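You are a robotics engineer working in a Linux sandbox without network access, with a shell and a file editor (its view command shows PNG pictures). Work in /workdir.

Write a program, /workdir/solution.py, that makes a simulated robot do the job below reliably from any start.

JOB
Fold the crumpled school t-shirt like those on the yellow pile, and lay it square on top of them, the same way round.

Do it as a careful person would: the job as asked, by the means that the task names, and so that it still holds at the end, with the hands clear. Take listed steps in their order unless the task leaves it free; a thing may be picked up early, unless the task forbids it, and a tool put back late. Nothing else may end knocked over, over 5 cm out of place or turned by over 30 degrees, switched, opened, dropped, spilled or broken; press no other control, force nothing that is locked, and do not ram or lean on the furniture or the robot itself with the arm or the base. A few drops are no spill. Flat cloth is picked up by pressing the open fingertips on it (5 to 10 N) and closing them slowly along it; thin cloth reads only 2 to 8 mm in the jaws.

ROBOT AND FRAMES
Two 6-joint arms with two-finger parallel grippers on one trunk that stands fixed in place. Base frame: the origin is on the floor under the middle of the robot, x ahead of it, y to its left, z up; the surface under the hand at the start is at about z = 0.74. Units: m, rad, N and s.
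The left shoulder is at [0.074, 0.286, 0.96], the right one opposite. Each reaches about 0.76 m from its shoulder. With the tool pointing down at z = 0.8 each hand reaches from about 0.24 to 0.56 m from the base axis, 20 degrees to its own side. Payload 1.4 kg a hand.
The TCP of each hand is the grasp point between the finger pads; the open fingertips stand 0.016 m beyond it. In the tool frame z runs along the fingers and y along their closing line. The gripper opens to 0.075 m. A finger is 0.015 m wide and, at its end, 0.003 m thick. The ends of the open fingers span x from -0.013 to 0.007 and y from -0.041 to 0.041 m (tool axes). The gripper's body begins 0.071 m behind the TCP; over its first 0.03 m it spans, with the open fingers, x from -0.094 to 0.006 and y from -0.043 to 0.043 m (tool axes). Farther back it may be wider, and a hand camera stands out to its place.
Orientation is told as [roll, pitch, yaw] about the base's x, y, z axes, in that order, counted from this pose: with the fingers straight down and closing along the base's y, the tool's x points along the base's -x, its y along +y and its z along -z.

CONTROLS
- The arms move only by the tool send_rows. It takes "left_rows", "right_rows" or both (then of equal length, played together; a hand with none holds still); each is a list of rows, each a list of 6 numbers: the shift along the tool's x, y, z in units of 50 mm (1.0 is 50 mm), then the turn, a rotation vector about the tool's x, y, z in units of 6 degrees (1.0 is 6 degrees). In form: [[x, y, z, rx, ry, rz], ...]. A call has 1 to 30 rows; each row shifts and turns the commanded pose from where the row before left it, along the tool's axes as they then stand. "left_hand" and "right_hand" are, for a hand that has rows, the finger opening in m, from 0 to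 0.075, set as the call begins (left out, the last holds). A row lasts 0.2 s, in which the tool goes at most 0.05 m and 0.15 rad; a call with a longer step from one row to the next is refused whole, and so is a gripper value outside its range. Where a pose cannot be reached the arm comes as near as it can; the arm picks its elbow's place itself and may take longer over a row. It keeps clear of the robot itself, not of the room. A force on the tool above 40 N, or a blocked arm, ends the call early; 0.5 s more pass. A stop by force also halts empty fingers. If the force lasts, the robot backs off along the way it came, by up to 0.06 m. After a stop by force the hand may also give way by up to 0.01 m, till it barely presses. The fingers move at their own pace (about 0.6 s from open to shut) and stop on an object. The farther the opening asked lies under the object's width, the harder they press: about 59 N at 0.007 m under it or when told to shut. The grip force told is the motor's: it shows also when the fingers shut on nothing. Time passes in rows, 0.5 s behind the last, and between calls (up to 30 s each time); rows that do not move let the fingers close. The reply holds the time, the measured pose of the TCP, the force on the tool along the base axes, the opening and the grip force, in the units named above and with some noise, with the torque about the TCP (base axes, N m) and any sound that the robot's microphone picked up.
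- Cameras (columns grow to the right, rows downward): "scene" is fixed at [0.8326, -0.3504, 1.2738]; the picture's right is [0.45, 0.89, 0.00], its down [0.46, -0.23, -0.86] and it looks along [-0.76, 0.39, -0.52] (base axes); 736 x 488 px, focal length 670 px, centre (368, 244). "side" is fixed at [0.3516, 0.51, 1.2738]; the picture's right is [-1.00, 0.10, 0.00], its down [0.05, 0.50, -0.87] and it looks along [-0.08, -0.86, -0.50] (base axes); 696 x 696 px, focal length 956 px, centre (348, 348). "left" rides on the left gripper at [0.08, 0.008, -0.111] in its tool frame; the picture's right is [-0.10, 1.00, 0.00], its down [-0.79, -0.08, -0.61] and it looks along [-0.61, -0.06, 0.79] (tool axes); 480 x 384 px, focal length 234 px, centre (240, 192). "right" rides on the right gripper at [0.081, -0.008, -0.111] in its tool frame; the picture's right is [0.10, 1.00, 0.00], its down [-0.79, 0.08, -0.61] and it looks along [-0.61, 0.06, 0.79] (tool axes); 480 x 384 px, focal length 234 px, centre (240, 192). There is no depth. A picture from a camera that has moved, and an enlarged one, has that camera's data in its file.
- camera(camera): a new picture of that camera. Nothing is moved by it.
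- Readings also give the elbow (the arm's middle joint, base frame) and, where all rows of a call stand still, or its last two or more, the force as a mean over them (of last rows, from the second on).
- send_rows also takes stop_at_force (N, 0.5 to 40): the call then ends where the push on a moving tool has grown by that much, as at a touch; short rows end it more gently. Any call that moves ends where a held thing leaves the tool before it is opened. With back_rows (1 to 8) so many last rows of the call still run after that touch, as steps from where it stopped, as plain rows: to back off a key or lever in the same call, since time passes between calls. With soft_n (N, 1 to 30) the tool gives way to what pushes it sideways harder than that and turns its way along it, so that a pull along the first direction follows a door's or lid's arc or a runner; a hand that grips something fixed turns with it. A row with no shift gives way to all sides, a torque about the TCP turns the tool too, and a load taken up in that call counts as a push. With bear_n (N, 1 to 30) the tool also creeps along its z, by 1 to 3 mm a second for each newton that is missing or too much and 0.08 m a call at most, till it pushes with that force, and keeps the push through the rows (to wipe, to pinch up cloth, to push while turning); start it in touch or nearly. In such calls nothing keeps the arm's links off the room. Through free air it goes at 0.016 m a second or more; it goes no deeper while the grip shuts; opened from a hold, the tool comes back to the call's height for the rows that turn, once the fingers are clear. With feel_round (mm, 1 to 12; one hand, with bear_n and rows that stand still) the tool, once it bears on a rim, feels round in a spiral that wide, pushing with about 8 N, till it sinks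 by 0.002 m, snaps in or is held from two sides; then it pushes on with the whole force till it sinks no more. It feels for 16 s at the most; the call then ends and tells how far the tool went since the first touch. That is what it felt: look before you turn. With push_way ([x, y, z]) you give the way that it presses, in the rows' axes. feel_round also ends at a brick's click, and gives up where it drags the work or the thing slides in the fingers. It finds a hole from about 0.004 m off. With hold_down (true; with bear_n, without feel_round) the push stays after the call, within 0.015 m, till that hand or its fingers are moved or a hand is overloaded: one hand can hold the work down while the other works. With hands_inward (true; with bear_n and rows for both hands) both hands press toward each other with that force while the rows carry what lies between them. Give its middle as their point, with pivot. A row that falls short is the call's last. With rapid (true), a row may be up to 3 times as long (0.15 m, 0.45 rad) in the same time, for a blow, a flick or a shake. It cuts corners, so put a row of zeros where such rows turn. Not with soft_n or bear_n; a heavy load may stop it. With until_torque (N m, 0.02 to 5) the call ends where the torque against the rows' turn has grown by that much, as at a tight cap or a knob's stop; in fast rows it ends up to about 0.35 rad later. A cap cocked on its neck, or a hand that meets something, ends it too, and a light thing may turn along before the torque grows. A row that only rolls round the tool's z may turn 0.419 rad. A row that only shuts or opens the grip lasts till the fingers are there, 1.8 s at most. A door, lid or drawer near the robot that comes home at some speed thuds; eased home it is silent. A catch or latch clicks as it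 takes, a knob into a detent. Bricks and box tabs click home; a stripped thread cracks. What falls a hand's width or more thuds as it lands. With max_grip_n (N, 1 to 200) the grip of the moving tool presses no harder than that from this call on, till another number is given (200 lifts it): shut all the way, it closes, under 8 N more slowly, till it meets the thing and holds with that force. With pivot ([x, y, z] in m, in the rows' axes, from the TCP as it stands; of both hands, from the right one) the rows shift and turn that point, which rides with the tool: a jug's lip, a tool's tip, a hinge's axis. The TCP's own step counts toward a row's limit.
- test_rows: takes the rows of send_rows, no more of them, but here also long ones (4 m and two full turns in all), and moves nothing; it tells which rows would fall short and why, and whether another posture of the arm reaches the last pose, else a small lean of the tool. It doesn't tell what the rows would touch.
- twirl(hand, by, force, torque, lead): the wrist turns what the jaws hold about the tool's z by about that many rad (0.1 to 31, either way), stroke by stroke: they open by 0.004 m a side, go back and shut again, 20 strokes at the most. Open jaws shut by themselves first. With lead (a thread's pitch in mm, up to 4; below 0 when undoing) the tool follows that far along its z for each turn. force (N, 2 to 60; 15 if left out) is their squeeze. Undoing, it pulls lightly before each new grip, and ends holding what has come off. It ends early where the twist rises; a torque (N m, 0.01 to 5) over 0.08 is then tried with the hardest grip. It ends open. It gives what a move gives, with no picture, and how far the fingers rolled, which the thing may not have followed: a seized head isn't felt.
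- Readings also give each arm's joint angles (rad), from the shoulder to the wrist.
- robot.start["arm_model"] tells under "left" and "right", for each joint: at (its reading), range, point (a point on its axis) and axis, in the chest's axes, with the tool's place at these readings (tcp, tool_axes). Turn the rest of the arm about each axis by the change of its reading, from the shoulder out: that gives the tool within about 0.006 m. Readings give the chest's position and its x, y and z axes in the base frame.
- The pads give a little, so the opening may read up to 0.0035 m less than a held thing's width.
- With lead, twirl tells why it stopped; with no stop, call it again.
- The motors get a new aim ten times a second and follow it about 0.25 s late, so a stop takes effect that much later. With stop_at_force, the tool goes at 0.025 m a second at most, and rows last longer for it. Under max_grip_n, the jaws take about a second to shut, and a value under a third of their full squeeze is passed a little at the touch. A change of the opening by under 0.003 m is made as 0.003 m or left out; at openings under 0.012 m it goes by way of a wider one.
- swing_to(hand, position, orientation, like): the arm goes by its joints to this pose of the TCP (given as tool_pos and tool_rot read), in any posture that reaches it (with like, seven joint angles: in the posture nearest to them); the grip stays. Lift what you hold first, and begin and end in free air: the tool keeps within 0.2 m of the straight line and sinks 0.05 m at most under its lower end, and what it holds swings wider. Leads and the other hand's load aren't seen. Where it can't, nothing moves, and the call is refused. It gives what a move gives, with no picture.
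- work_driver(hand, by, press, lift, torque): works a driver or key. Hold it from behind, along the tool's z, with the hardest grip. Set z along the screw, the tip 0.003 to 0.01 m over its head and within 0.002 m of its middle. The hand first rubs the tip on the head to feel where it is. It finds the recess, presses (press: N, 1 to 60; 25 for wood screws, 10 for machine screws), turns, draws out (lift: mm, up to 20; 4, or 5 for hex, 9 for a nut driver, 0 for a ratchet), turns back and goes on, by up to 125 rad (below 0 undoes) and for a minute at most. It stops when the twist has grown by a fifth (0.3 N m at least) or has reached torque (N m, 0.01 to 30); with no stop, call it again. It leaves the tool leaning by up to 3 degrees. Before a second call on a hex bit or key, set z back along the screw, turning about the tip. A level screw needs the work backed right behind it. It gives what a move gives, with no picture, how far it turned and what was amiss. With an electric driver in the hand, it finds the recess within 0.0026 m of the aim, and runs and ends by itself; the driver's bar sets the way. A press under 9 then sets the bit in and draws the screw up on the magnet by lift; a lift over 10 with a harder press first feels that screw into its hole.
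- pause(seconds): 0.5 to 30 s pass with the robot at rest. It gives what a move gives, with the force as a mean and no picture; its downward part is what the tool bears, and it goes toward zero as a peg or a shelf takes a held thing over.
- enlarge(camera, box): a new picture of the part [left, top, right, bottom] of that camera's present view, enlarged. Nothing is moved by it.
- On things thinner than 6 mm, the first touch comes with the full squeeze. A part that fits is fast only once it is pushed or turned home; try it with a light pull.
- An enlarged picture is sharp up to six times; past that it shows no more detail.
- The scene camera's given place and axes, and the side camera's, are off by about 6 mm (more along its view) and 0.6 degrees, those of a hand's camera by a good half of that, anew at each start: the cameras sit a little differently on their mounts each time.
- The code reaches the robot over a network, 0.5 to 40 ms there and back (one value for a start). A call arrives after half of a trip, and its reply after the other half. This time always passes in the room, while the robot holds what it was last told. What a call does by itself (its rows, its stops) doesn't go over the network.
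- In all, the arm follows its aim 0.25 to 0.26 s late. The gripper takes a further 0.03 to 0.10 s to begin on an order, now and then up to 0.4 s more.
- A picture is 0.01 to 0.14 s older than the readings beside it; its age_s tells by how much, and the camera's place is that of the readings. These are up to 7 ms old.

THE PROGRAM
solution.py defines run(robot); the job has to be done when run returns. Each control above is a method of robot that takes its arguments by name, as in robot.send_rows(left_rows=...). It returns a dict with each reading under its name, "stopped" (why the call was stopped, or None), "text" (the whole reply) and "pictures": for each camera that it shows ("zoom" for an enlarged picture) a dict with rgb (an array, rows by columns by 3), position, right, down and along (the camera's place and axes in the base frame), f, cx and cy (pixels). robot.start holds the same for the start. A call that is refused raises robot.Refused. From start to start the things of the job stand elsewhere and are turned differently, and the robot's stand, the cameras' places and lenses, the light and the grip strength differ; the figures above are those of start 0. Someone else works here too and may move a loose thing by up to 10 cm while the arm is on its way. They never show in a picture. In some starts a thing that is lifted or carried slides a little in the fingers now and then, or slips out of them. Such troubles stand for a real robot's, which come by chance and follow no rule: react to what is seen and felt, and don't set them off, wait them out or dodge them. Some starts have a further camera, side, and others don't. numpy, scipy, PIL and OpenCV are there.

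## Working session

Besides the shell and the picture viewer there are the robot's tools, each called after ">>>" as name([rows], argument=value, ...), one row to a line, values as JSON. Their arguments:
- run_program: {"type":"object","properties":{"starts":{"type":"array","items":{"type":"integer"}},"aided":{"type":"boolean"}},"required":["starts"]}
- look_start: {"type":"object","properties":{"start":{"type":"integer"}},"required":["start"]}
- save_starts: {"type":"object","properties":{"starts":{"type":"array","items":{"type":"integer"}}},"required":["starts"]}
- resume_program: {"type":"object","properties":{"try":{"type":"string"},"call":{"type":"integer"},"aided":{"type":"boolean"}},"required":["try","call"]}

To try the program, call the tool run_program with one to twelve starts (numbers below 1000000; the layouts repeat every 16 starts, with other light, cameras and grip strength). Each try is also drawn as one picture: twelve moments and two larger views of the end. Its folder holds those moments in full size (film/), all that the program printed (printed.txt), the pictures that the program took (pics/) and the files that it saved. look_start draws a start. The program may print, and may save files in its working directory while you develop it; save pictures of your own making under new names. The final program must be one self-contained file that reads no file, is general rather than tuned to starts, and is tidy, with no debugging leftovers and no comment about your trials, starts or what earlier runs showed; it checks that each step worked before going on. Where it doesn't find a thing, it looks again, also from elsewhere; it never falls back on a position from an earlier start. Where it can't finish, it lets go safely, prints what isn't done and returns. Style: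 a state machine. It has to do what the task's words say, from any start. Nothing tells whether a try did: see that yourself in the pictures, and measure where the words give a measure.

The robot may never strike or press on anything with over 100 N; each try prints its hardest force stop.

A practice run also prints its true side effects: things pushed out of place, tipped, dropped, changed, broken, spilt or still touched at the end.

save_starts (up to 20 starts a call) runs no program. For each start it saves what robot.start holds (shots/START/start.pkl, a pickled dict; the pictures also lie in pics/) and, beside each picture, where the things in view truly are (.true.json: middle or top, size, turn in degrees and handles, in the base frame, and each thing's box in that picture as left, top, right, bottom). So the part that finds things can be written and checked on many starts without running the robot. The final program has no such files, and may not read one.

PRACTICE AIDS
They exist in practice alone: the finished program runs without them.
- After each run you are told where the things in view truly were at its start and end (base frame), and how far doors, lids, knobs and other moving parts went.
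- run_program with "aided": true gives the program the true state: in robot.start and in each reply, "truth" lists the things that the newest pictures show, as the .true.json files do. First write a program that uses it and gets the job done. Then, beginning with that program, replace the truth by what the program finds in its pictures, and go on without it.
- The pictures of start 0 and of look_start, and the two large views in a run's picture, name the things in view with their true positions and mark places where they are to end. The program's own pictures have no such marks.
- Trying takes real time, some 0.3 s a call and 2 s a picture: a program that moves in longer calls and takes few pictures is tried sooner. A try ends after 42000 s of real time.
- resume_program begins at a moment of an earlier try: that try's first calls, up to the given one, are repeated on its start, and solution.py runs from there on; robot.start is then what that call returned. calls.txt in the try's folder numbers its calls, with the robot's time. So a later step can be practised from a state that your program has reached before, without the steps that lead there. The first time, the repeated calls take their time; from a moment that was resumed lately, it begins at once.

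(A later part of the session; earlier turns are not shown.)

```bash
cd /workdir; cat dev/src/00_head.py dev/src/10_arm.py
```

```text
"""Folds a crumpled t-shirt like those on the pile, and lays it square on top of them.

The hand cameras map the table and tell the arms' errors. The shirt is opened out by hanging it from its corners,
and laid flat with its badge up. Both sides are tucked beneath it and the lower half is rolled under; the packet
is slid into line with the pile and drawn up onto it. After every step the shirt is looked at again, and the shape
that it is found in decides which state comes next.
"""
import collections
import copy
import itertools
import re

import cv2
import numpy as np
from scipy import ndimage, optimize
from scipy.spatial import distance
from scipy.spatial.transform import Rotation, Slerp

# ---------------------------------------------------------------- the arms

TABLE = 0.74
SIDE = {'left': 1.0, 'right': -1.0}
OTHER = {'left': 'right', 'right': 'left'}
UP = np.array([0.0, 0.0, 1.0])
DOWN = np.diag([-1.0, 1.0, -1.0])
UPPER, FORE, FORE_BEND, WRIST, HAND, HAND_OFFSET = 0.264, 0.2522, 0.240, 0.0739, 0.1665, 0.0436
LIMITS = np.array([[-2.0, -1.536, 0.0, -1.536, -1.536, -2.059], [2.0, 2.059, 2.75, 1.536, 1.536, 2.059]])
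FINGERTIP = np.array([-0.003, 0.0, 0.016])
HAND_CAMERA = np.array([0.08, 0.0, -0.111])
SHELF = np.array([[-0.15, -0.445, 0.79], [0.172, 0.445, 0.872]])
OPEN = 0.075
# Spheres round the arm: link (the tool, the wrist, the forearm, the upper arm), centre in its axes, radius.
BALLS = np.array([(0, x, side * y, z, radius) for x, y, z, radius in (
    (-0.02, 0.014, 0.02, 0.008), (0.005, 0.041, 0.01, 0.007), (-0.008, 0.067, -0.053, 0.007), (-0.087, 0.06, -0.06, 0.007),
    (-0.045, 0.022, -0.075, 0.028)) for side in (1, -1)] + [(link, x, 0, z, radius) for link, x, z, radius in (
        (0, -0.099, -0.08, 0.007), (0, -0.046, -0.143, 0.031), (0, 0.037, -0.115, 0.009), (0, 0.092, -0.117, 0.009),
        (0, -0.047, -0.172, 0.033), (1, -0.068, 0.081, 0.035), (1, -0.067, 0.049, 0.032), (1, -0.005, 0.015, 0.047),
        (2, -0.007, 0.252, 0.048), (2, 0, 0.206, 0.038), (2, -0.01, 0.155, 0.033), (2, -0.012, 0.11, 0.03),
        (2, -0.045, 0.036, 0.077), (2, -0.019, 0, 0.065), (3, 0.011, 0.22, 0.044), (3, 0.015, 0.155, 0.033),
        (3, 0, 0.105, 0.041), (3, 0, 0.04, 0.048), (3, -0.008, -0.022, 0.062))])
FINGERS, GRIPPER, WHOLE_HAND, UPPER_ARM = slice(4), slice(15), slice(18), slice(24, None)
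CLEARANCE = 0.008
# Spread of the arm's errors: six joint zeros, the wrist's give under the gripper's weight, the camera's mount.
ERROR_SPREAD = np.r_[np.radians([0.5, 0.25, 0.25, 2.7, 1.5, 2.1, 0.45]), [0.003] * 3, np.radians([0.28] * 3)]
MID_REACH = np.array([0.45, 0.3, 0.9])


def unit(v):
    v = np.asarray(v, float)
    return v / np.maximum(np.linalg.norm(v, axis=-1, keepdims=True), 1e-9)


def dot(a, b):
    return (a * b).sum(-1)


def heading(angle):
    return np.stack([np.cos(angle), np.sin(angle)], -1)


def bearing(v):
    return np.arctan2(v[..., 1], v[..., 0])


def across(v):
    return np.stack([-v[..., 1], v[..., 0]], -1)


def wrap(angle, period=2 * np.pi):
    return (angle + period / 2) % period - period / 2


def at(xy, z):
    xy = np.asarray(xy, float)[..., :2]
    return np.concatenate([xy, np.broadcast_to(np.asarray(z, float), xy.shape[:-1])[..., None]], -1)


def turn(vector):
    vector = np.asarray(vector, float)
    return Rotation.from_rotvec(vector.reshape(-1, 3)).as_matrix().reshape(vector.shape + (3,))


def shoulder_axis(hand):
    return np.array([0.06, 0.3 * SIDE[hand], 0.96])


def posed(yaw, lean=(0.0, 0.0)):
    """Fingers down and turned by yaw, then swung by the length of lean towards its direction."""
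    yaw = np.asarray(yaw, float)
    return turn(at(-across(np.asarray(lean, float)), 0.0)) @ turn(yaw[..., None] * UP) @ DOWN


def forward(hand, q):
    """Tool place and axes for joint angles, with the joints' places and axes."""
    out, side = at(heading(q[..., 0]), 0.0), at(across(heading(q[..., 0])), 0.0)

    def link(angle):
        return np.sin(angle)[..., None] * out + np.cos(angle)[..., None] * UP

    pitch = q[..., 1:4].sum(-1)
    base = shoulder_axis(hand) + 0 * out
    shoulder = base + 0.02 * out
    elbow = shoulder + UPPER * link(q[..., 1])
    wrist = elbow + FORE * link(q[..., 1] + q[..., 2] - FORE_BEND)
    centre = wrist + WRIST * link(pitch)
    hinge = link(pitch + np.pi / 2)
    z = np.cos(q[..., 4:5]) * link(pitch) + np.sin(q[..., 4:5]) * side
    x = np.cos(q[..., 5:6]) * hinge + np.sin(q[..., 5:6]) * np.cross(z, hinge)
    places = np.stack([base, shoulder, elbow, wrist, centre, centre], -2)
    axes = np.stack([UP + 0 * out, side, side, side, hinge, z], -2)
    return centre + HAND * z + HAND_OFFSET * x, np.stack([x, np.cross(z, x), z], -1), places, axes


def inverse(hand, p, R):
    """Joint angles for a tool pose, and how far they stay inside the arm's range."""
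    x, z = R[..., 0], R[..., 2]
    w = p - HAND * z - HAND_OFFSET * x - shoulder_axis(hand)
    swing = bearing(w)
    out, side = at(heading(swing), 0.0), at(across(heading(swing)), 0.0)
    pitch = wrap(np.arctan2(dot(z, out), z[..., 2]) - 2.2) + 2.2
    r = np.hypot(w[..., 0], w[..., 1]) - 0.02 - WRIST * np.sin(pitch)
    h = w[..., 2] - WRIST * np.cos(pitch)
    span = np.hypot(r, h)
    bend = np.arccos(np.clip((span ** 2 - UPPER ** 2 - FORE ** 2) / (2 * UPPER * FORE), -1, 1))
    shoulder = np.arctan2(r, h) - np.arctan2(FORE * np.sin(bend), UPPER + FORE * np.cos(bend))
    hinge = np.cos(pitch)[..., None] * out - np.sin(pitch)[..., None] * UP
    q = np.stack([swing, shoulder, bend + FORE_BEND, pitch - shoulder - bend - FORE_BEND,
                  np.arcsin(np.clip(dot(z, side), -1, 1)), np.arctan2(dot(np.cross(hinge, x), z), dot(hinge, x))], -1)
    inside = np.minimum(q - LIMITS[0], LIMITS[1] - q).min(-1)
    return q, np.minimum(inside, 10 * (UPPER + FORE - span))


def balls(hand, q):
    """Centres of the spheres that enclose the arm."""
    p, R, places, axes = forward(hand, q)
    parts, side = [p[..., None, :] + BALLS[GRIPPER, 1:4] @ np.swapaxes(R, -1, -2)], axes[..., 1:2, :]
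    for link in (1, 2, 3):
        start, own = places[..., 4 - link, None, :], BALLS[BALLS[:, 0] == link]
        way = unit(places[..., 5 - link, None, :] - start)
        parts.append(start + own[:, 1:2] * np.cross(side, way) + own[:, 3:4] * way)
    return np.concatenate(parts, -2)


def gap_between(one, two, these=slice(None), those=slice(None)):
    """The least distance between these spheres of one arm and those of another."""
    one, two = one[..., these, :].astype(np.float32), two[..., those, :].astype(np.float32)
    squares = dot(one, one)[..., None] + dot(two, two)[..., None, :] - 2 * one @ np.swapaxes(two, -1, -2)
    return ((np.sqrt(np.abs(squares)) - BALLS[those, 4].astype(np.float32)).min(-1) - BALLS[these, 4]).min(-1)


def own_gap(hand, q, relief):
    """Least distance of the hand from the shelf, the mast, its own upper arm, and what a map of heights holds."""
    centres = balls(hand, q)
    near, size = centres[..., WHOLE_HAND, :], BALLS[WHOLE_HAND, 4]
    shelf = np.linalg.norm(np.maximum(np.maximum(SHELF[0] - near, near - SHELF[1]), 0), axis=-1) - size
    mast = np.linalg.norm(centres[..., :2] - [-0.03, 0.0], axis=-1) - BALLS[:, 4] - 0.03
    ground = near[..., 2] - size - ROOM.sample(relief, near, 0) - 0.004
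    ground[..., FINGERS] += 0.06
    arm = gap_between(centres, centres, GRIPPER, UPPER_ARM)
    return np.minimum(np.minimum(shelf.min(-1), mast.min(-1)), np.minimum(ground.min(-1), arm))


def shelf_distance(xy):
    return np.linalg.norm(np.maximum(np.maximum(SHELF[0, :2] - xy, xy - SHELF[1, :2]), 0), axis=-1)


def strain(hand, tips):
    """How hard fingertip places are for a hand: nothing when they are easy, and steeply rising beyond its reach."""
    radius, height = np.linalg.norm(tips[..., :2] - shoulder_axis(hand)[:2], axis=-1), tips[..., 2] - TABLE
    farthest = np.interp(height, [0, 0.05, 0.1, 0.3, 0.45, 0.6], [0.68, 0.72, 0.75, 0.76, 0.72, 0.62])
    faults = (radius - farthest, np.interp(height, [0.3, 0.5], [0.18, 0.225]) - radius,
              np.interp(height, [0.1, 0.3], [0.065, 0.035]) - shelf_distance(tips[..., :2]))
    return (radius - np.clip(radius, 0.3, 0.5)) ** 2 + 10 * np.maximum(faults, 0).sum(0)


def crowding(tips):
    """How near each hand's fingertips come to the line of the other arm."""
    total = 0
    for hand in SIDE:
        base = shoulder_axis(hand)[:2]
        arm, other = tips[hand][..., :2] - base, tips[OTHER[hand]][..., :2] - base
        gap = np.linalg.norm(other - arm * np.clip(dot(other, arm) / dot(arm, arm), 0, 1)[..., None], axis=-1)
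        total = total + 15 * np.maximum(0.22 - gap, 0) ** 2
    return total


def route_strain(tips):
    """How hard it is for both hands to go through their places together."""
    return (crowding(tips) + sum(strain(hand, places) for hand, places in tips.items())).sum(-1)


def crease_strain(ends, leans=(-0.14, 0, 0.14)):
    """How hard it is to pinch the ends of a crease, where the wrists may stand off along it only, by these lengths."""
    total = route_strain(ends)
    for hand, tip in ends.items():
        reach, away = tip[..., :2] - shoulder_axis(hand)[:2], unit(tip - ends[OTHER[hand]])[..., :2]
        least = np.min([np.linalg.norm(reach + lean * away, axis=-1) for lean in leans], 0)
        total = total + 5 * np.maximum(least - 0.47, 0).sum(-1)
    return total


def joint_effects(hand, p, R):
    """How an error of each joint, and the wrist's give, shift and turn the tool."""
    _, _, places, axes = forward(hand, inverse(hand, p, R)[0])
    effects = np.concatenate([np.cross(axes, p[..., None, :] - places), axes], -1)
    lever = places[..., 4, :] + 0.047 * R[..., 2] - places[..., 3, :]
    torque = dot(axes[..., 3, :], np.cross(lever, -11.8 * UP))
    return np.concatenate([effects, effects[..., 3:4, :] * torque[..., None, None]], -2)


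def error_basis(hand, p, R):
    """How each of the arm's errors shifts and turns the tool (or its camera); at mid reach its place reads true."""
    joints = joint_effects(hand, p, R)
    joints[..., :3] -= joint_effects(hand, MID_REACH * [1, SIDE[hand], 1], DOWN)[:, :3]
    tool = np.swapaxes(R, -1, -2)
    mount = np.concatenate([np.concatenate([tool, 0 * tool], -1),
                            np.concatenate([np.cross(tool, -(R @ HAND_CAMERA)[..., None, :]), tool], -1)], -2)
    return np.swapaxes(np.concatenate([joints, mount], -2), -1, -2)


class Arm:
    """One arm: its commanded pose, and the map between poses as read and true fingertip poses."""

    def __init__(self, hand, reading):
        self.hand = hand
        self.errors = np.zeros(len(ERROR_SPREAD))
        self.note(reading)
        self.aim = self.read
        self.unsure = True
        self.holding = False
        self.white = None
        self.relief = np.full(ROOM.shape, TABLE)

    def note(self, reading):
        angles = reading[self.hand + '_tool_rot']
        self.read = np.array(reading[self.hand + '_tool_pos']), Rotation.from_euler('xyz', angles).as_matrix() @ DOWN
        self.width = reading[self.hand + '_width']

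    def _offset(self, p, R):
        return error_basis(self.hand, p, R)[..., :7] @ self.errors[:7]

    def true(self, p, R):
        d = self._offset(p, R)
        R = turn(d[..., 3:]) @ R
        return p + d[..., :3] + R @ FINGERTIP, R

    def command(self, tip, R):
        p = tip - R @ FINGERTIP
        aim = p, R
        for _ in range(2):
            d = self._offset(*aim)
            aim = p - d[..., :3], turn(-d[..., 3:]) @ R
        return aim

    def solve(self, tip, R):
        """Joint angles for true fingertip poses and their slack: below zero a pose cannot be taken."""
        tip, R = np.broadcast_arrays(tip[..., None], R)
        q, inside = inverse(self.hand, *self.command(tip[..., 0], R))
        inside = np.minimum(inside, LIMITS[1, 3] - q[..., 3] - 0.06 / np.maximum(q[..., 2] - FORE_BEND, 0.25))
        return q, np.minimum(inside - 0.05, 10 * own_gap(self.hand, q, self.relief))

    @property
    def pose(self):
        return self.true(*self.aim)

    @property
    def tip(self):
        return self.true(*self.read)[0]

    @property
    def joints(self):
        return inverse(self.hand, *self.aim)[0]

    @property
    def balls(self):
        return balls(self.hand, self.joints)

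    def axes_along(self, first, tips, yaws, tilts, firm, other):
        """Tool axes for a path, and their cost: in reach, clear of the other arm, steady, near these yaws and tilts."""
        leans, shares = np.radians(np.r_[-20:91:10, -15:31:15, -15:31:15]), np.repeat([0, 0.5, 1], [12, 4, 4])
        outward = unit(tips[:, :2] - shoulder_axis(self.hand)[:2])
        turns = np.repeat(np.radians(np.arange(-120, 121, 15)), len(leans))
        leans = np.tile(shares[:, None] * tilts[:, None] + leans[:, None] * outward[:, None], (len(turns) // len(leans), 1))
        options = posed(yaws[:, None] + turns, leans)
        joints, slack = self.solve(tips[:, None], options)
        costs = 100 * np.maximum(0.02 - slack, 0) + 0.3 * ((leans - tilts[:, None]) ** 2).sum(-1) + firm * turns ** 2
        if other is not None:
            near = slack > -0.05
            gaps = gap_between(balls(self.hand, joints[near]), np.broadcast_to(other, (len(tips),) + other.shape[-2:])[near.nonzero()[0]])
            costs[near] += 10 * np.maximum(0.025 - gaps, 0) + 300 * np.maximum(CLEARANCE - gaps, 0)
        totals, before, choices = np.zeros(1), self.solve(tips[0], first)[0][None], []
        for q, cost in zip(joints, costs):
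            steps = totals[:, None] + distance.cdist(before[:, 3:], q[:, 3:], 'sqeuclidean')
            choices.append(steps.argmin(0))
            totals, before = steps.min(0) + cost, q
        picks = [totals.argmin()]
        for choice in choices[:0:-1]:
            picks.append(choice[picks[-1]])
        return options[np.arange(len(tips)), picks[::-1]], totals.min()
```

```bash
cd /workdir; cat dev/src/30_move.py
```

```text
# ---------------------------------------------------------------- moving

# The radius of gyration of the folded shirt.
GYRATION = 0.08
PARKED = {hand: np.array([0.25 * side, 0.0, 1.75, 1.35, 0.0, 0.0]) for hand, side in SIDE.items()}


class Setback(Exception):
    """A step did not work out; the job lets go and takes stock anew."""


class Hands:
    """Moves both arms along true fingertip poses and takes their pictures."""

    def __init__(self, robot):
        self.robot = robot
        self.arms = {hand: Arm(hand, robot.start) for hand in SIDE}
        self.lookouts, self.bundle, self.time = {}, None, 0.0

    def __getitem__(self, hand):
        return self.arms[hand]

    def send(self, aims, grip=None, touching=False, **options):
        """Play commanded poses, one a row, and check the hold; returns how many were played up to one that fell short."""
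        length = len(next(iter(aims.values()))[0])
        for first in range(0, length, 30):
            call = dict(options)
            for hand, (places, axes) in aims.items():
                arm = self.arms[hand]
                p = np.r_[[arm.aim[0]], places[first:first + 30]]
                R = np.r_[[arm.aim[1]], axes[first:first + 30]]
                shifts = np.einsum('nji,nj->ni', R[:-1], np.diff(p, axis=0)) / 0.05
                turns = Rotation.from_matrix(np.swapaxes(R[:-1], 1, 2) @ R[1:]).as_rotvec() / np.radians(6)
                call[hand + '_rows'] = np.hstack([shifts, turns]).tolist()
                if grip and hand in grip:
                    call[hand + '_hand'] = float(grip[hand])
                    arm.holding &= grip[hand] == 0
            try:
                reply = self.robot.send_rows(**call)
            except self.robot.Refused as refusal:
                raise Setback('a move was refused: %s' % refusal)
            self.time = reply['time']
            for hand, (places, axes) in aims.items():
                self.arms[hand].aim = places[:first + 30][-1], axes[:first + 30][-1]
            for arm in self.arms.values():
                arm.note(reply)
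            short = re.search(r'out of reach.*?row (\d+)', reply['text'])
            self.trace_call(call, reply)  # DEV
            if short or reply['stopped'] or first + 30 >= length:
                for hand in aims:
                    self._follow(self.arms[hand], bool(short or reply['stopped']), touching)
            for arm in self.arms.values():
                if arm.holding and arm.width < 0.0006:
                    arm.holding = False
                    raise Setback('the shirt slipped from the fingers')
            if reply['stopped']:
                raise Setback('a move was stopped: %s' % reply['stopped'])
            if short:
                return first + int(short[1])
        return length

    @staticmethod
    def _follow(arm, cut_short, touching):
        """Keep the commanded pose in step with the robot's, which a stop or a push shifts."""
        if touching and not cut_short:
            arm.unsure = True
            return
        share = 1.0 if cut_short or arm.unsure else 0.4
        lag = Rotation.from_matrix(arm.read[1] @ arm.aim[1].T).as_rotvec()
        arm.aim = arm.aim[0] + share * (arm.read[0] - arm.aim[0]), turn(share * lag) @ arm.aim[1]
        arm.unsure = cut_short

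    def play(self, aims, step=0.048, swing=0.145, hold=0, skips=4, **options):
        """Follow commanded poses, equally many for each hand, at an even pace; a few that fall short are skipped."""
        paths, costs = {}, []
        for hand, (places, axes) in aims.items():
            aim = self.arms[hand].aim
            paths[hand] = places, turns = np.r_[[aim[0]], places], Rotation.from_matrix(np.r_[[aim[1]], axes])
            costs += [np.linalg.norm(np.diff(places, axis=0), axis=1) / step,
                      (turns[:-1].inv() * turns[1:]).magnitude() / swing]
        clock = np.r_[0, np.cumsum(np.max(costs, 0) + 1e-6)]
        ticks = np.r_[np.linspace(0, clock[-1], int(np.ceil(clock[-1])) + 1)[1:], [clock[-1]] * hold]
        rows = {hand: (np.stack([np.interp(ticks, clock, column) for column in places.T], -1), Slerp(clock, turns)(ticks).as_matrix())
                for hand, (places, turns) in paths.items()}
        done = self.send(rows, **options)
        if done < len(ticks) - hold:
            if not skips:
                raise Setback('a move fell short')
            onwards = min(done + 1, len(ticks) - 1)
            self.play({hand: (places[onwards:], axes[onwards:]) for hand, (places, axes) in rows.items()},
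                      step, swing, hold, skips - 1, **options)

    def glide(self, paths, **options):
        """Follow true fingertip poses."""
        self.play({hand: self.arms[hand].command(np.reshape(tips, (-1, 3)), np.reshape(axes, (-1, 3, 3)))
                   for hand, (tips, axes) in paths.items()}, **options)

    def stay(self, hands, rows=1, **options):
        self.send({hand: tuple(np.repeat(part[None], rows, 0) for part in self.arms[hand].aim) for hand in hands}, **options)

    def course(self, hand, pose, points, turns=0.0, tilts=(0.0, 0.0), firm=0.3, other=None):
        """Fingertip poses from a pose through points, and their cost; the tool is to turn and tilt as given."""
        points = np.r_[[pose[0]], np.reshape(points, (-1, 3))]
        shares = np.linspace(0, 1, len(points))[1:]
        yaw, tilt = yaw_and_lean(pose[1])
        turns = np.r_[0, turns * shares if np.isscalar(turns) else turns]
        tilts = np.r_[[tilt], np.broadcast_to(tilts, (len(shares), 2))]
        marks = np.linspace(0, len(shares), 3 * len(shares) + 1)[1:]
        path = np.stack([np.interp(marks, np.arange(len(points)), column) for column in np.c_[points, turns, tilts].T], -1)
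        axes, cost = self.arms[hand].axes_along(pose[1], path[:, :3], yaw + path[:, 3], path[:, 4:], firm, other)
        return (path[:, :3], axes), cost

    def carry(self, routes, turns=0.0, tilts=(0.0, 0.0), firm=0.3, **options):
        """Take the fingertips through points, turning and tilting the tools, and leaning them as the reach asks."""
        paths, order = {}, list(routes)
        for hand in order + order[:-1]:
            other = self.arms[OTHER[hand]]
            body = None if other.hand in routes else other.balls
            if other.hand in paths:
                body = balls(other.hand, other.solve(*paths[other.hand])[0])
            paths[hand] = self.course(hand, self.arms[hand].pose, routes[hand], turns, tilts, firm, body)[0]
        self.glide(paths, **options)

    def hang(self, goals, shares=(0.05, 0.35, 0.75, 1), rises=(0.25, 0.6, 0.9, 1)):
        """Lift the shirt with both hands to two places, never drawing them farther apart than at either end."""
        tips = {hand: arm.tip for hand, arm in self.arms.items()}
        middle, line = (tips['left'] + tips['right']) / 2, (tips['left'] - tips['right'])[:2]
        new_middle, new_line = (goals['left'] + goals['right']) / 2, (goals['left'] - goals['right'])[:2]
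        swing = wrap(bearing(new_line) - np.pi / 2) - wrap(bearing(line) - np.pi / 2)
        shares, rises = np.array(shares), np.array(rises)
        halves = (np.linalg.norm(line) * (1 - shares) + np.linalg.norm(new_line) * shares) / 2
        centres = middle[:2] + shares[:, None] * (new_middle - middle)[:2]
        offsets = halves[:, None] * heading(bearing(line) + shares * swing)
        self.carry({hand: at(centres + side * offsets, tips[hand][2] + rises * (goals[hand][2] - tips[hand][2]))
                    for hand, side in SIDE.items()}, swing * shares, firm=0.05)

    def lay_crease(self, routes, out, tilt=0.6):
        """Bring a held crease down along routes, tilt it outwards, and leave it with a stroke that lays its ridge flat."""
        tilts = -out * np.minimum(np.linspace(0, tilt + 0.2, len(routes['left'])), tilt)[:, None]
        self.carry(routes, tilts=tilts, firm=6, step=0.04)
        self.stay(routes, grip={hand: 0.025 for hand in routes}, touching=True)
        self.carry({hand: route[-1] + at(np.outer([0.02, 0.025], out), [0.012, 0.09]) for hand, route in routes.items()},
                   tilts=tilts[-1], firm=2, step=0.04)

    def stretch(self, longest):
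        """Draw the hands apart step by step till the cloth holds them back; returns the length between them."""
        left, right = self.arms['left'], self.arms['right']
        line = unit(left.tip - right.tip)
        lag = 0.0
        while lag < 0.014 and np.linalg.norm(left.tip - right.tip) < longest:
            self.carry({hand: self.arms[hand].pose[0] + 0.018 * side * line for hand, side in SIDE.items()}, touching=True)
            lag = (left.aim[0] - left.read[0] - right.aim[0] + right.read[0]) @ line
        left.unsure = right.unsure = False
        return np.linalg.norm(left.tip - right.tip) - 0.3 * lag

    def travel(self, goals, **options):
        """Go by the joints to joint angles, on the shortest of several ways that keeps the arms clear."""
        now = {hand: arm.joints for hand, arm in self.arms.items()}
        last = {**now, **goals}
        free = [hand for hand in SIDE if not self.arms[hand].holding]
        parked = {**now, **{hand: PARKED[hand] for hand in free}}

        def aside(posture, swing, lift):
            return {hand: q + np.array([swing * SIDE[hand], -lift, 0, lift / 2, 0, 0]) * (hand in free)
                    for hand, q in posture.items()}

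        def legs(one, two):
            return [[two]] + [[{**one, hand: two[hand]}, two] for hand in SIDE]

        plans = legs(now, last) + [out + back for out in legs(now, parked) for back in legs(parked, last)]
        for detour in ((0.15, 0), (0.4, 0), (0, 0.25), (0.3, 0.25)):
            leave, come = aside(now, *detour), aside(last, *detour)
            plans += [[leave, last], [come, last], [leave, come, last]]
        cost, aims = min((self._passage([now] + plan) for plan in plans), key=cheapest)
        if cost > 9:  # DEV
            self.trace('travel cost', round(cost, 1))  # DEV
        self.play({hand: aim for hand, aim in aims.items() if hand in goals or np.ptp(aim[0], axis=0).max() > 0.01},
                  step=0.07, swing=0.26, rapid=True, **options)

    def _passage(self, postures):
        """The cost of going through postures of both arms without sinking low, and the commanded poses on the way."""
        shares, aims, ways, faults = np.linspace(0, 1, 17)[:, None], {}, {}, 0
        for hand, arm in self.arms.items():
            q = np.concatenate([one[hand] + shares * (two[hand] - one[hand]) for one, two in zip(postures, postures[1:])])
            places, axes = forward(hand, q)[:2]
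            places[:, 2] = np.maximum(places[:, 2], min(places[0, 2], places[-1, 2], TABLE + 0.18))
            aims[hand], (ways[hand], inside) = (places[1:], axes[1:]), inverse(hand, places, axes)
            faults += shortfall(np.minimum(own_gap(hand, ways[hand], arm.relief), inside / 10), 0.002)
        gaps = gap_between(*(balls(hand, ways[hand]) for hand in SIDE))
        length = np.abs(np.diff(np.hstack(list(ways.values())), axis=0)).max(1).sum()
        return length + 1500 * (faults + shortfall(gaps, CLEARANCE)) + 100 * shortfall(gaps, 0.025), aims

    def stand_aside(self, hands):
        """Park empty hands high up before their own shoulders."""
        self.rise(hands)
        self.travel({hand: PARKED[hand] for hand in hands})

    def rise(self, hands, height=TABLE + 0.11, **options):
        """Lift hands straight out of the cloth."""
        low = [hand for hand in hands if self.arms[hand].pose[0][2] < height - 0.01]
        if low:
            self.carry({hand: at(self.arms[hand].pose[0], height) for hand in low}, **options)

    def let_go(self, hands, opening=0.03):
        if hands:
            self.stay(hands, grip={hand: opening for hand in hands}, touching=True)
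            self.rise(hands)

    def view(self, hand):
        view = View(hand, self.robot.camera(camera=hand)['pictures'][hand], self.arms)
        if self.arms[hand].white is not None:
            view.classify(self.arms[hand].white)
        return view

    def _lookouts(self, hand):
        """Many high postures of an arm, with the place and axes of its camera."""
        if hand not in self.lookouts:
            q = np.random.default_rng(0).uniform([-1.1, -0.5, 0.6, 0.9, -0.6, -1.95], [1.1, 0.9, 1.9, 1.46, 0.6, 1.95],
                                                 (9000, 6))
            p, R = forward(hand, q)[:2]
            good = (p[:, 2] > TABLE + 0.2) & (R[:, 2, 2] < -0.7) & (np.abs(p[:, 1]) < 0.66)
            good &= own_gap(hand, q, self.arms[hand].relief) > 0.02
            side = SIDE[hand]
            axes = np.array([[-0.1 * side, 0.995, 0], [-0.785, -0.079 * side, -0.615], [-0.612, -0.061 * side, 0.789]])
            self.lookouts[hand] = q[good], p[good] + R[good] @ HAND_CAMERA, axes @ np.swapaxes(R[good], 1, 2)
        return self.lookouts[hand]

    def _best_lookout(self, hand, points, known, other, taken, focus):
        """The posture whose picture adds the most to what is known of these points, and shows all those in focus."""
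        def gain(shown):
            return np.maximum(shown - known, 0).mean(1) + 0.3 * shown[:, focus].min(1, initial=1)

        q, places, axes = self._lookouts(hand)
        rays = points - places[:, None]
        local = rays @ np.swapaxes(axes, 1, 2)
        cells = np.clip(local[..., :2] / np.maximum(local[..., 2:], 1e-3) * [SIDE[hand], 1] * 50 + 60, 0, 119).astype(int)
        clear = np.zeros((120, 120), np.uint8)
        clear[23:98, 13:108] = 1
        cv2.fillPoly(clear, [(GRIPPER_OUTLINE * 50 + 60).astype(np.int32)], 0)
        quality = grown(clear, -3)[cells[..., 1], cells[..., 0]] * (0.4 - 0.6 * unit(rays)[..., 2] ** 3)
        effort = np.abs(q - self.arms[hand].joints).max(1)
        for view in taken:
            effort += 10 * (np.linalg.norm(places - view.lens.position, axis=1) < 0.1)
        order = np.argsort(0.03 * effort - gain(quality))[:150]
        ways, room = unit(rays[order]), other - places[order, None]
        hidden = (np.linalg.norm(np.cross(ways[:, :, None], room[:, None]), axis=-1) < BALLS[:, 4] + 0.025).any(-1)
        quality = quality[order] * ~hidden
        score = gain(quality) - 0.03 * effort[order]
        score += 10 * np.minimum(gap_between(balls(hand, q[order]), other) - 0.04, 0)
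        return q[order[np.argmax(score)]], quality[np.argmax(score)]

    def look(self, points, hands=tuple(SIDE), rounds=3, least=1):
        """Views from empty hands that together show these points; where several are asked for, each shows their middle."""
        self.rise(hands)
        known, views = np.zeros(len(points)), []
        focus = np.linalg.norm(points - points.mean(0), axis=1) < 0.08 * (least > 1)
        for _ in range(rounds):
            goals, expected = {}, known
            for hand in sorted(hands, key=lambda name: -SIDE[name] * points[:, 1].mean()):
                other = OTHER[hand]
                if other in goals:
                    body = balls(other, goals[other])
                elif other in hands:
                    body = balls(other, PARKED[other])
                else:
                    body = self.arms[other].balls
                goals[hand], quality = self._best_lookout(hand, points, 0.8 * expected, body, views, focus)
                expected = np.maximum(expected, quality)
            self.travel(goals, grip={hand: OPEN for hand in hands}, hold=3)
            for view in map(self.view, hands):
                views.append(view)
                shown = ndimage.map_coordinates(view.clear, view.lens.project(points)[:, ::-1].T, order=0)
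                known = np.maximum(known, shown * (0.4 - 0.6 * unit(points - view.lens.position)[:, 2] ** 3))
            if (known > 0.45).mean() >= 0.97 and len(views) >= least:
                break
        self.bundle.add(views)
        return views

    def pinch_poses(self, hand, spot, closing, slant, goal, turning, onwards):
        """Tool axes that reach a spot with level fingertips, their joint angles and costs; the best first.

        The tool is to turn by so much on its way to a goal, or else to go onwards by a list of (shift, tilt).
        """
        yaws = np.radians(np.arange(0, 360, 15)) + bearing(closing)
        yaws, leans = (a.ravel() for a in np.meshgrid(yaws, np.radians(np.arange(-45, 46, 5))))
        R = posed(yaws, heading(yaws) * leans[:, None])
        cost = 1.5 * leans ** 2 + (wrap(yaws + np.pi / 2 - bearing(closing), np.pi) / slant) ** 2
        useful = (cost < 20) & (inverse(hand, at(spot, TABLE + 0.05), R)[1] > -0.3)
        R, cost = R[useful], cost[useful]
        shifts, tilts = map(np.array, zip((0 * UP, (0, 0)), (0.07 * UP, (0, 0)), *onwards))
        q, slack = self.arms[hand].solve(at(spot, TABLE) + shifts, turn(at(-across(tilts), 0.0)) @ R[:, None])
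        base = shoulder_axis(hand)[:2]
        roll = q[:, 0, 5] - turning + (0 if goal is None else bearing(goal[:2] - base) - bearing(spot - base))
        cost += 0.05 * (q[:, 0, 5] ** 2 + roll ** 2) + 5 * np.maximum(np.abs(roll) - 1.9, 0) - 4 * np.clip(slack, -0.5, 0).sum(1)
        order = np.argsort(cost)
        order = order[slack[order, :2].min(1) > 0][:40]
        return R[order], q[order], cost[order]

    def choose(self, grips, slant=0.6, goals=None, turning=0.0, onwards=()):
        """The best (spot, tool axes) for one or both hands at their (spot, way inwards), and the cost."""
        axes, joints, costs = zip(*(self.pinch_poses(hand, spot, across(inward), slant, goals and goals[hand], turning, onwards)
                                    for hand, (spot, inward) in grips.items()))
        total = costs[0]
        if len(grips) > 1:
            one, two = grips
            gaps = gap_between(balls(one, joints[0][:, None]), balls(two, joints[1][None]))
            total = costs[0][:, None] + costs[1] + 60 * np.maximum(0.03 - gaps.min(-1), 0)
            total[gaps[..., :2].min(-1) < CLEARANCE] = np.inf
        if not np.isfinite(total).any():
            return None, np.inf
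        picks = np.unravel_index(total.argmin(), total.shape)
        return {hand: (grips[hand][0], own[pick]) for hand, own, pick in zip(grips, axes, picks)}, total.min()

    def press(self, grasps, opening, force, z=TABLE, top=0.025):
        """Press open fingertips on the cloth at each (spot, axes)."""
        self.rise(list(grasps), z + 0.07)
        above = {hand: self.arms[hand].solve(at(spot, z + 0.07), R)[0] for hand, (spot, R) in grasps.items()}
        idle = [hand for hand in SIDE if hand not in grasps and not self.arms[hand].holding]
        if idle:
            above[idle[0]] = PARKED[idle[0]]
        self.travel(above, grip={hand: opening for hand in grasps})
        self.glide({hand: ([at(spot, z + top), at(spot, z + 0.005)], [R, R]) for hand, (spot, R) in grasps.items()},
                   step=0.025, touching=True)
        self.stay(grasps, 2, bear_n=force, touching=True)
        for hand in grasps:
            arm = self.arms[hand]
            arm.aim = at(arm.aim[0], arm.read[0][2] - 0.001 * force), arm.aim[1]

    def pinch(self, grasps, opening=0.04, top=0.025):
        """Press open fingertips on the cloth and close them along it."""
        if grasps is None:
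            raise Setback('the shirt is out of reach')
        self.press(grasps, opening, 6, TABLE, top)
        self.stay(grasps, grip={hand: 0.0 for hand in grasps}, max_grip_n=50, touching=True)
        for hand in grasps:
            self.arms[hand].holding = self.arms[hand].width > 0.0008
        if not all(self.arms[hand].holding for hand in grasps):
            raise Setback('the fingers shut on nothing')

    def level_axes(self, hand, tips, turns, left):
        """Tool axes that keep both fingertips level through as many points as they can, turning so; and their cost.

        It costs what is given in left to stop at a point.
        """
        yaws, leans = np.radians(np.arange(0, 360, 10))[:, None, None] + turns[:, None], np.radians(np.arange(-48, 49, 4))
        R = posed(yaws + 0 * leans, heading(yaws) * leans[:, None])
        q, slack = self.arms[hand].solve(tips[:, None], R)
        slack[:, 0] = np.minimum(slack[:, 0], self.arms[hand].solve(tips[0] + 0.06 * UP, R[:, 0])[1])
        costs = np.where(slack > 0, 0.5 * leans ** 2 + 0.03 * q[..., 5] ** 2 + 2 * np.maximum(0.1 - slack, 0), np.inf)
        totals = np.maximum.accumulate(costs.min(2), 1) + left
        yaw, last = np.unravel_index(totals.argmin(), totals.shape)
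        return R[yaw, np.arange(len(tips)), costs[yaw].argmin(1)][:last + 1], totals.min()

    def shove(self, frames, z, force):
        """Press one open hand on the packet and slide it through frames; returns the last that the hand gets to."""
        turns, options = np.unwrap([frames[0].angle_to(frame) for frame in frames]), []
        left = np.linalg.norm([frames[-1].origin - frame.origin for frame in frames], axis=1) + 0.1 * np.abs(turns[-1] - turns)
        shift = frames[0].local(frames[-1].origin)
        lever = -GYRATION ** 2 * turns[-1] * across(shift) / (shift @ shift + 1e-5)
        for hand, offset in itertools.product(SIDE, (0, 0.02, 0.04, 0.06)):
            hold = np.clip(lever + offset * unit(frames[-1].local(shoulder_axis(hand))), (-0.065, -0.042), (0.05, 0.042))
            tips = at([frame.place(hold) for frame in frames], z)
            stops = 10 * left + (left > 0) + 2 * (left > 0.8 * left[0]) + offset * (3 + 60 * (left[0] - left))
            axes, cost = self.level_axes(hand, tips, turns, stops)
            options.append((cost, hand, tips[:len(axes)], axes))
        cost, hand, tips, axes = min(options, key=cheapest)
        self.trace('shove', hand, round(cost, 2), len(tips), len(frames), np.r_[yaw_and_lean(axes[0])], np.r_[yaw_and_lean(axes[-1])], 'hold', frames[0].local(tips[0]), tips[-1], round(turns[-1], 2), shift)  # DEV
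        if len(tips) < 2:
            raise Setback('the folded shirt is out of reach')
        self.press({hand: (tips[0, :2], axes[0])}, OPEN, force, z, 0.035)
        sunk = self.arms[hand].pose[0][2] - z
        self.glide({hand: (tips[1:] + sunk * UP, axes[1:])}, step=0.03, swing=0.12, bear_n=force, touching=True)
        self.rise([hand], z + 0.11, firm=2)
        return frames[len(tips) - 1]


def shortfall(gaps, wanted):
    """By how much the gaps on a way fall below what is wanted, and below those at its ends."""
    return max(min(wanted, gaps[0], gaps[-1]) - gaps.min(), 0)


def yaw_and_lean(R):
    """The yaw and lean from which posed gives these tool axes."""
    lean = unit(R[:2, 2]) * np.arctan2(np.linalg.norm(R[:2, 2]), -R[2, 2])
    return bearing(-(turn(at(across(lean), 0.0)) @ R)[:, 0]), lean
```

```bash
cd /workdir; cat dev/src/25_scene.py dev/src/40_shirt.py
```

```text
# ---------------------------------------------------------------- the table and the pile


def find_table(views, agreed):
    """Cells of the table's top, and those among them on which nothing but cloth lies."""
    votes = weight = 0
    for view in views:
        quality = view.quality(ROOM)
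        votes = votes + quality * view.flat(view.cloth | view.pale & (view.light > 0.6), ROOM)
        weight = weight + quality
    labels, count = ndimage.label(grown(grown(votes > 0.55 * weight + 0.01, -4), 4))
    hits = np.bincount(ROOM.sample(labels, agreed, 0).astype(int), minlength=count + 2)
    bare = labels == 1 + np.argmax(hits[1:])
    table = ROOM.fill(cv2.convexHull(ROOM.outline(bare).astype(np.float32))[:, 0])
    return table, bare


def find_room(table, bare, cloth):
    """The free part of the table, bare or under the shirt, within reach and clear of other things; and those things."""
    free = bare | grown(cloth, 17) & table
    things = grown(grown(table & ~free & (shelf_distance(ROOM.xy) > 0.06), -10), 10)
    near = np.min([np.linalg.norm(ROOM.xy - shoulder_axis(hand)[:2], axis=-1) for hand in SIDE], 0) < 0.77
    return grown(grown(free, 5), -5) & near & ~grown(things, 22), things


def depth_in(mask, grid):
    """How far each cell lies inside a mask; below zero outside it."""
    return grid.cell * (ndimage.distance_transform_edt(mask) - ndimage.distance_transform_edt(~mask))


class Frame:
    """A place and a direction on the table; its coordinates run along that way and to the left of it."""

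    def __init__(self, origin, way):
        self.origin, self.way = np.array(origin, float), unit(way)

    @property
    def axes(self):
        return np.array([self.way, across(self.way)])

    def place(self, local):
        return self.origin + np.asarray(local) @ self.axes

    def above(self, local):
        """Points in the air from two coordinates and a height over the table."""
        local = np.asarray(local, float)
        return at(self.place(local[..., :2]), TABLE + local[..., 2])

    def routes(self, plan):
        return {hand: self.above(points) for hand, points in plan.items()}

    def local(self, xy):
        return (np.asarray(xy)[..., :2] - self.origin) @ self.axes.T

    def moved(self, shift, angle=0.0):
        """A copy that is shifted along its own axes and turned."""
        other = copy.copy(self)
        other.origin, other.way = self.place(shift), heading(bearing(self.way) + angle)
        return other

    def angle_to(self, other):
        return wrap(bearing(other.way) - bearing(self.way))


def box(along, sideways):
    """The corners of a rectangle between two limits each way."""
    return np.array([(along[i], sideways[j]) for i, j in ((0, 0), (0, 1), (1, 1), (1, 0))], float)


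def beaded(corners, step=0.01):
    """Evenly spaced points along a chain of corners."""
    corners = np.asarray(corners, float)
    lengths = np.r_[0, np.cumsum(np.linalg.norm(np.diff(corners, axis=0), axis=1))]
    return np.stack([np.interp(np.arange(0, lengths[-1], step), lengths, column) for column in corners.T], -1)


def spread_over(grid, mask, count=90):
    """About so many table points, evenly spread over a mask."""
    step = max(1, int(np.sqrt(mask.sum() / count)))
    return at(grid.xy[::step, ::step][mask[::step, ::step]], TABLE)


def points_in(polygon, margin=0.03):
    return spread_over(ROOM, grown(ROOM.fill(polygon), margin / ROOM.cell))


def find_sites(room, footprint, effort, angles):
    """For each angle, the frame in which a footprint lies on the free table at the least effort; (cost, frame), best first.

    The effort is told by a function; it is given one that turns the hands' local points into places in many frames.
    """
    origins = ROOM.xy[::5, ::5][(room[::5, ::5] > 0) & (ROOM.xy[::5, ::5, 0] < 0.75)]
    footprint, sites = beaded(np.r_[footprint, footprint[:1]], 0.05), []
    footprint = np.r_[footprint, (footprint[::3] + footprint.mean(0)) / 2]
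    for angle in angles:
        frame = Frame((0, 0), heading(angle))
        margins = ROOM.sample(room, origins[:, None] + frame.place(footprint), 0)
        costs = (8 * np.maximum(0.008 - margins, 0) + 0.03 * np.maximum(0.04 - margins, 0)).sum(1)
        costs += effort(lambda plan: {hand: at(origins, 0.0)[:, None] + route for hand, route in frame.routes(plan).items()})
        sites.append((costs.min(), Frame(origins[costs.argmin()], frame.way)))
    return sorted(sites, key=cheapest)


def cheapest(option):
    return option[0]


def uncrossed(plan):
    """The angles of a frame in which the left hand ends its route to the left of the right one."""
    return np.radians(np.arange(10, 171, 10)) - bearing(plan['left'][-1] - plan['right'][-1])


def abreast(profile, span):
    """Routes for both hands side by side, from a list of (way travelled, height); the left hand is at half the span."""
    return {hand: np.insert(np.array(profile, float), 1, side * span / 2, 1) for hand, side in SIDE.items()}


def find_badge(views, near, within=0.08):
    """Where the lines of sight to the badge meet near a point, or None if no view shows it whole."""
    grid, weight = around(near, within + 0.03), 0.04
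    normal, pull, count = weight * np.outer(UP, UP), weight * near[2] * UP, 0
    for view in views:
        labels = ndimage.label(grown(grown(view.flat(view.badge, grid, near[2]) > 0.5, -3), 3))[0]
        spots = [labels == label for label in np.unique(labels)[1:]]
        spots = [(np.linalg.norm(grid.xy[spot].mean(0) - near[:2]), spot) for spot in spots if spot.sum() * grid.cell ** 2 > 0.0005]
        miss, spot = min(spots, key=cheapest, default=(np.inf, None))
        if miss < within and view.quality(grid, near[2])[grown(spot, 2)].min() > 0.15:
            way = unit(at(grid.xy[spot].mean(0), near[2]) - view.lens.position)
            sideways = np.eye(3) - np.outer(way, way)
            normal, pull, count = normal + sideways, pull + sideways @ view.lens.position, count + 1
    return np.linalg.solve(normal, pull) if count else None


class Packet(Frame):
    """Folded cloth seen from above: the rectangle round its middle, with the way along its length to the collar."""

    def __init__(self, grid, mask, badge, top):
        cells, angles = grid.xy[mask], np.radians(np.arange(0, 180, 0.5))
        low, high = np.percentile(cells[::3] @ heading(angles).T, [2, 98], axis=0)
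        sizes = (high - low) / 0.96
        best = np.argmin(sizes * np.roll(sizes, 180) - 1e-6 * sizes)
        both = [best, (best + 180) % 360]
        super().__init__((low + high)[both] / 2 @ heading(angles[both]), heading(angles[best]))
        self.length, self.width = sizes[both]
        self.top = top
        self.fullness = len(cells) * grid.cell ** 2 / (self.length * self.width)
        self.overhang = (np.abs(self.local(grid.outline(mask))) - sizes[both] / 2).max()
        self.badge = None
        if badge is not None:
            self.way *= 1 if (self.local(badge)[0] < 0) == (self.length < 0.32) else -1
            self.badge = self.local(badge)

    def corners(self, margin=0.0):
        return self.place(box(*np.outer([self.length / 2 + margin, self.width / 2 + margin], [-1, 1])))

    def block(self, bottom=TABLE, margin=0.0):
        return np.r_[at(self.corners(margin), bottom), at(self.corners(margin), self.top + margin)]


def find_stack(views, near):
    """The stack with a badge on top near a point, measured without its sides; None if there is no such thing."""
    badge = find_badge(views, near, 0.14)
    if badge is None:
        return None
    grid = around(badge, 0.26)
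    chart = Map(views, grid, badge[2] - 0.004)
    chart.cloth &= Map(views, grid, TABLE + 0.008).cloth
    for blob in chart.blobs():
        if grid.sample(blob, badge[None])[0] > 0.5:
            return Packet(grid, blob, badge, badge[2])
    return None


def find_pile(views, table):
    """The fullest rectangle with a badge on top among the patches of cloth."""
    chart = Map(views, ROOM, TABLE + 0.02)
    chart.cloth &= table
    stacks = [find_stack(views, at(ROOM.xy[blob].mean(0), TABLE + 0.04)) for blob in chart.blobs(0.015)]
    return max((stack for stack in stacks if stack and stack.fullness > 0.9), key=lambda stack: stack.fullness, default=None)


def locate_on_pile(views, pile, packet, badge):
    """The pile and the packet on it, moved so that they cover the cloth in the views with the badge at its place."""
    packet = copy.copy(packet)
    packet.origin, packet.way, packet.top = badge[:2], pile.way, pile.top + 0.01
    zones = [view.clear & view.cover([pile.block(TABLE, 0.12)]) for view in views]
    area = sum((view.clear & view.cover([pile.block()])).sum() for view in views)

    def both(change):
        return pile.moved(change[:2], 7 * change[2]), packet.moved(change[3:5], 7 * change[5]).moved(-packet.badge)

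    def misfit(change):
        below, above = both(change)
        wrong = sum(((view.cover([below.block(), above.block(pile.top)]) != view.cloth) & zone).sum()
                    for view, zone in zip(views, zones))
        return wrong / area + 1.2 * np.abs(change[:3]).sum() + change[3:] ** 2 @ (500, 500, 5)

    change = np.zeros(6)
    for step in np.repeat([0.02, 0.01, 0.005, 0.0025], 4):
        change = min(change + step * np.r_[np.zeros((1, 6)), np.eye(6), -np.eye(6)], key=misfit)
    return both(change)


def beyond(shift, angle):
    """A shift and a turn, each made longer by the slack that soft cloth takes up before it follows."""
    return shift + unit(shift) * min(np.linalg.norm(shift), 0.008), angle + np.clip(angle, -0.08, 0.08)


def way_round(pile, packet, distance):
    """Frames that take the packet round the pile to a place in line with it, at a distance from its middle."""
    shares, start, askew = np.linspace(0, 1, 13), pile.local(packet.origin), pile.angle_to(packet)
    shift, angle = beyond((distance, 0) - start, -askew)
    line, angles = start + shares[:, None] * shift, askew + angle * np.minimum(1.4 * shares, 1)
    keep_out = np.stack([distance + np.minimum(0.07 * np.abs(angles), 0.035), np.full(len(shares), pile.width / 2 + 0.16)], -1)
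    line[1:] /= np.minimum((np.abs(line) / keep_out).max(1), 1)[1:, None]
    return [pile.moved(*step) for step in zip(line, angles)]

# ---------------------------------------------------------------- the shirt


class Cloth:
    """The shirt as it lies: its cells, its outline, and how pointed each place of the outline is."""

    def __init__(self, chart, mask):
        self.chart, self.grid, self.mask = chart, chart.grid, mask
        self.outline = self.grid.outline(mask)
        self.centre = self.grid.xy[mask].mean(0)
        self.area = mask.sum() * self.grid.cell ** 2
        kernel = disc(0.035 / self.grid.cell).astype(np.float32)
        layers = cv2.filter2D(at(self.grid.xy, 1.0) * mask[..., None], -1, kernel / kernel.sum())
        sums = layers[tuple(np.round(self.grid.index(self.outline)).astype(int).T)]
        self.bluntness = sums[:, 2]
        self.inward = unit(sums[:, :2] / sums[:, 2:] - self.outline)

    def badge(self, height):
        """Where the badge shows on the cloth, which is about so thick; None if it does not."""
        spots = grown(grown(self.chart.badge & self.mask, -4), 4)
        if not spots.any():
            return None
        rough = at(np.median(self.grid.xy[spots], 0), TABLE + height)
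        exact = find_badge(self.chart.views, rough)
        return rough if exact is None else exact

    def grip_at(self, index, depth=0.018):
        """The spot just inside a place of the outline, and the way inwards from there."""
        return self.outline[index] + depth * self.inward[index], self.inward[index]

    def tip_towards(self, way, near=None, within=0.09):
        """The place of the outline that lies farthest along a way, among those near a point."""
        score = self.outline @ unit(way) - 0.03 * self.bluntness
        if near is not None:
            score -= 3 * np.maximum(np.linalg.norm(self.outline - near, axis=1) - within, 0)
        return np.argmax(score)


# The flat shirt: how far each corner lies from the hem and from the middle line.
HEM, ARMPIT, CUFF, SLEEVE, SHOULDER, COLLAR, NECK = HALF_SHIRT = np.array(
    [(0, 0.155), (0.255, 0.157), (0.248, 0.203), (0.332, 0.246), (0.382, 0.14), (0.425, 0.05), (0.413, 0)])
SHIRT = np.r_[HALF_SHIRT, HALF_SHIRT[-2::-1] * [1, -1]]
# Its outline with the sleeves curled in a little: flat, with the collar flopped over, and with its right side beneath.
FLAT, BODY, HALF_FOLDED = (np.clip(beaded(np.r_[SHIRT, SHIRT[:1]]), (0, right), (top, 0.23))
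                           for top, right in ((1, -0.23), (0.35, -0.23), (1, -0.09)))
# The points of that outline that keep their places: the hem, the sides, the shoulders and the collar.
RIM = FLAT[(FLAT[:, 0] < 0.21) | (FLAT[:, 0] > 0.38)]
LOWER = RIM[:, 0] < 0.3


def match(cloth, pattern):
    """How much a pattern and the cloth can have in common, up to one, and the frame in which they do."""
    grid, patch = around(cloth.centre, 0.5, 0.008), around((0, 0), 0.32, 0.008)
    mask, options = cloth.grid.sample(cloth.mask, grid.xy), []
    for angle in np.radians(np.arange(0, 360, 5)):
        frame = Frame(-0.2 * heading(angle), heading(angle))
        inside = blur(patch.fill(frame.place(pattern)), 1) > 0.68
        common = cv2.matchTemplate(mask, inside.astype(np.float32), cv2.TM_CCORR)
        corner = grid.place(np.unravel_index(common.argmax(), common.shape))
        options.append((common.max() / (inside.sum() + mask.sum() - common.max()), Frame(corner - patch.low + frame.origin, frame.way)))
    return max(options, key=cheapest)


def settle(frame, cloth, points):
    """The frame adjusted so that points of the pattern lie on the cloth's outline, and how far each stays outside."""
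    depth = -depth_in(cloth.mask, cloth.grid)

    def moved(change):
        return Frame(frame.origin + change[:2], heading(bearing(frame.way) + change[2] / 0.2))

    def misses(change):
        return cloth.grid.sample(depth, moved(change[:3] * 0.01).place(points))

    found = np.zeros(3)
    for scale in (0.03, 0.015):
        found = optimize.least_squares(misses, found, lambda x: optimize.approx_fprime(x, misses, 0.2),
                                       loss='cauchy', f_scale=scale).x
    return moved(found * 0.01), misses(found)
```

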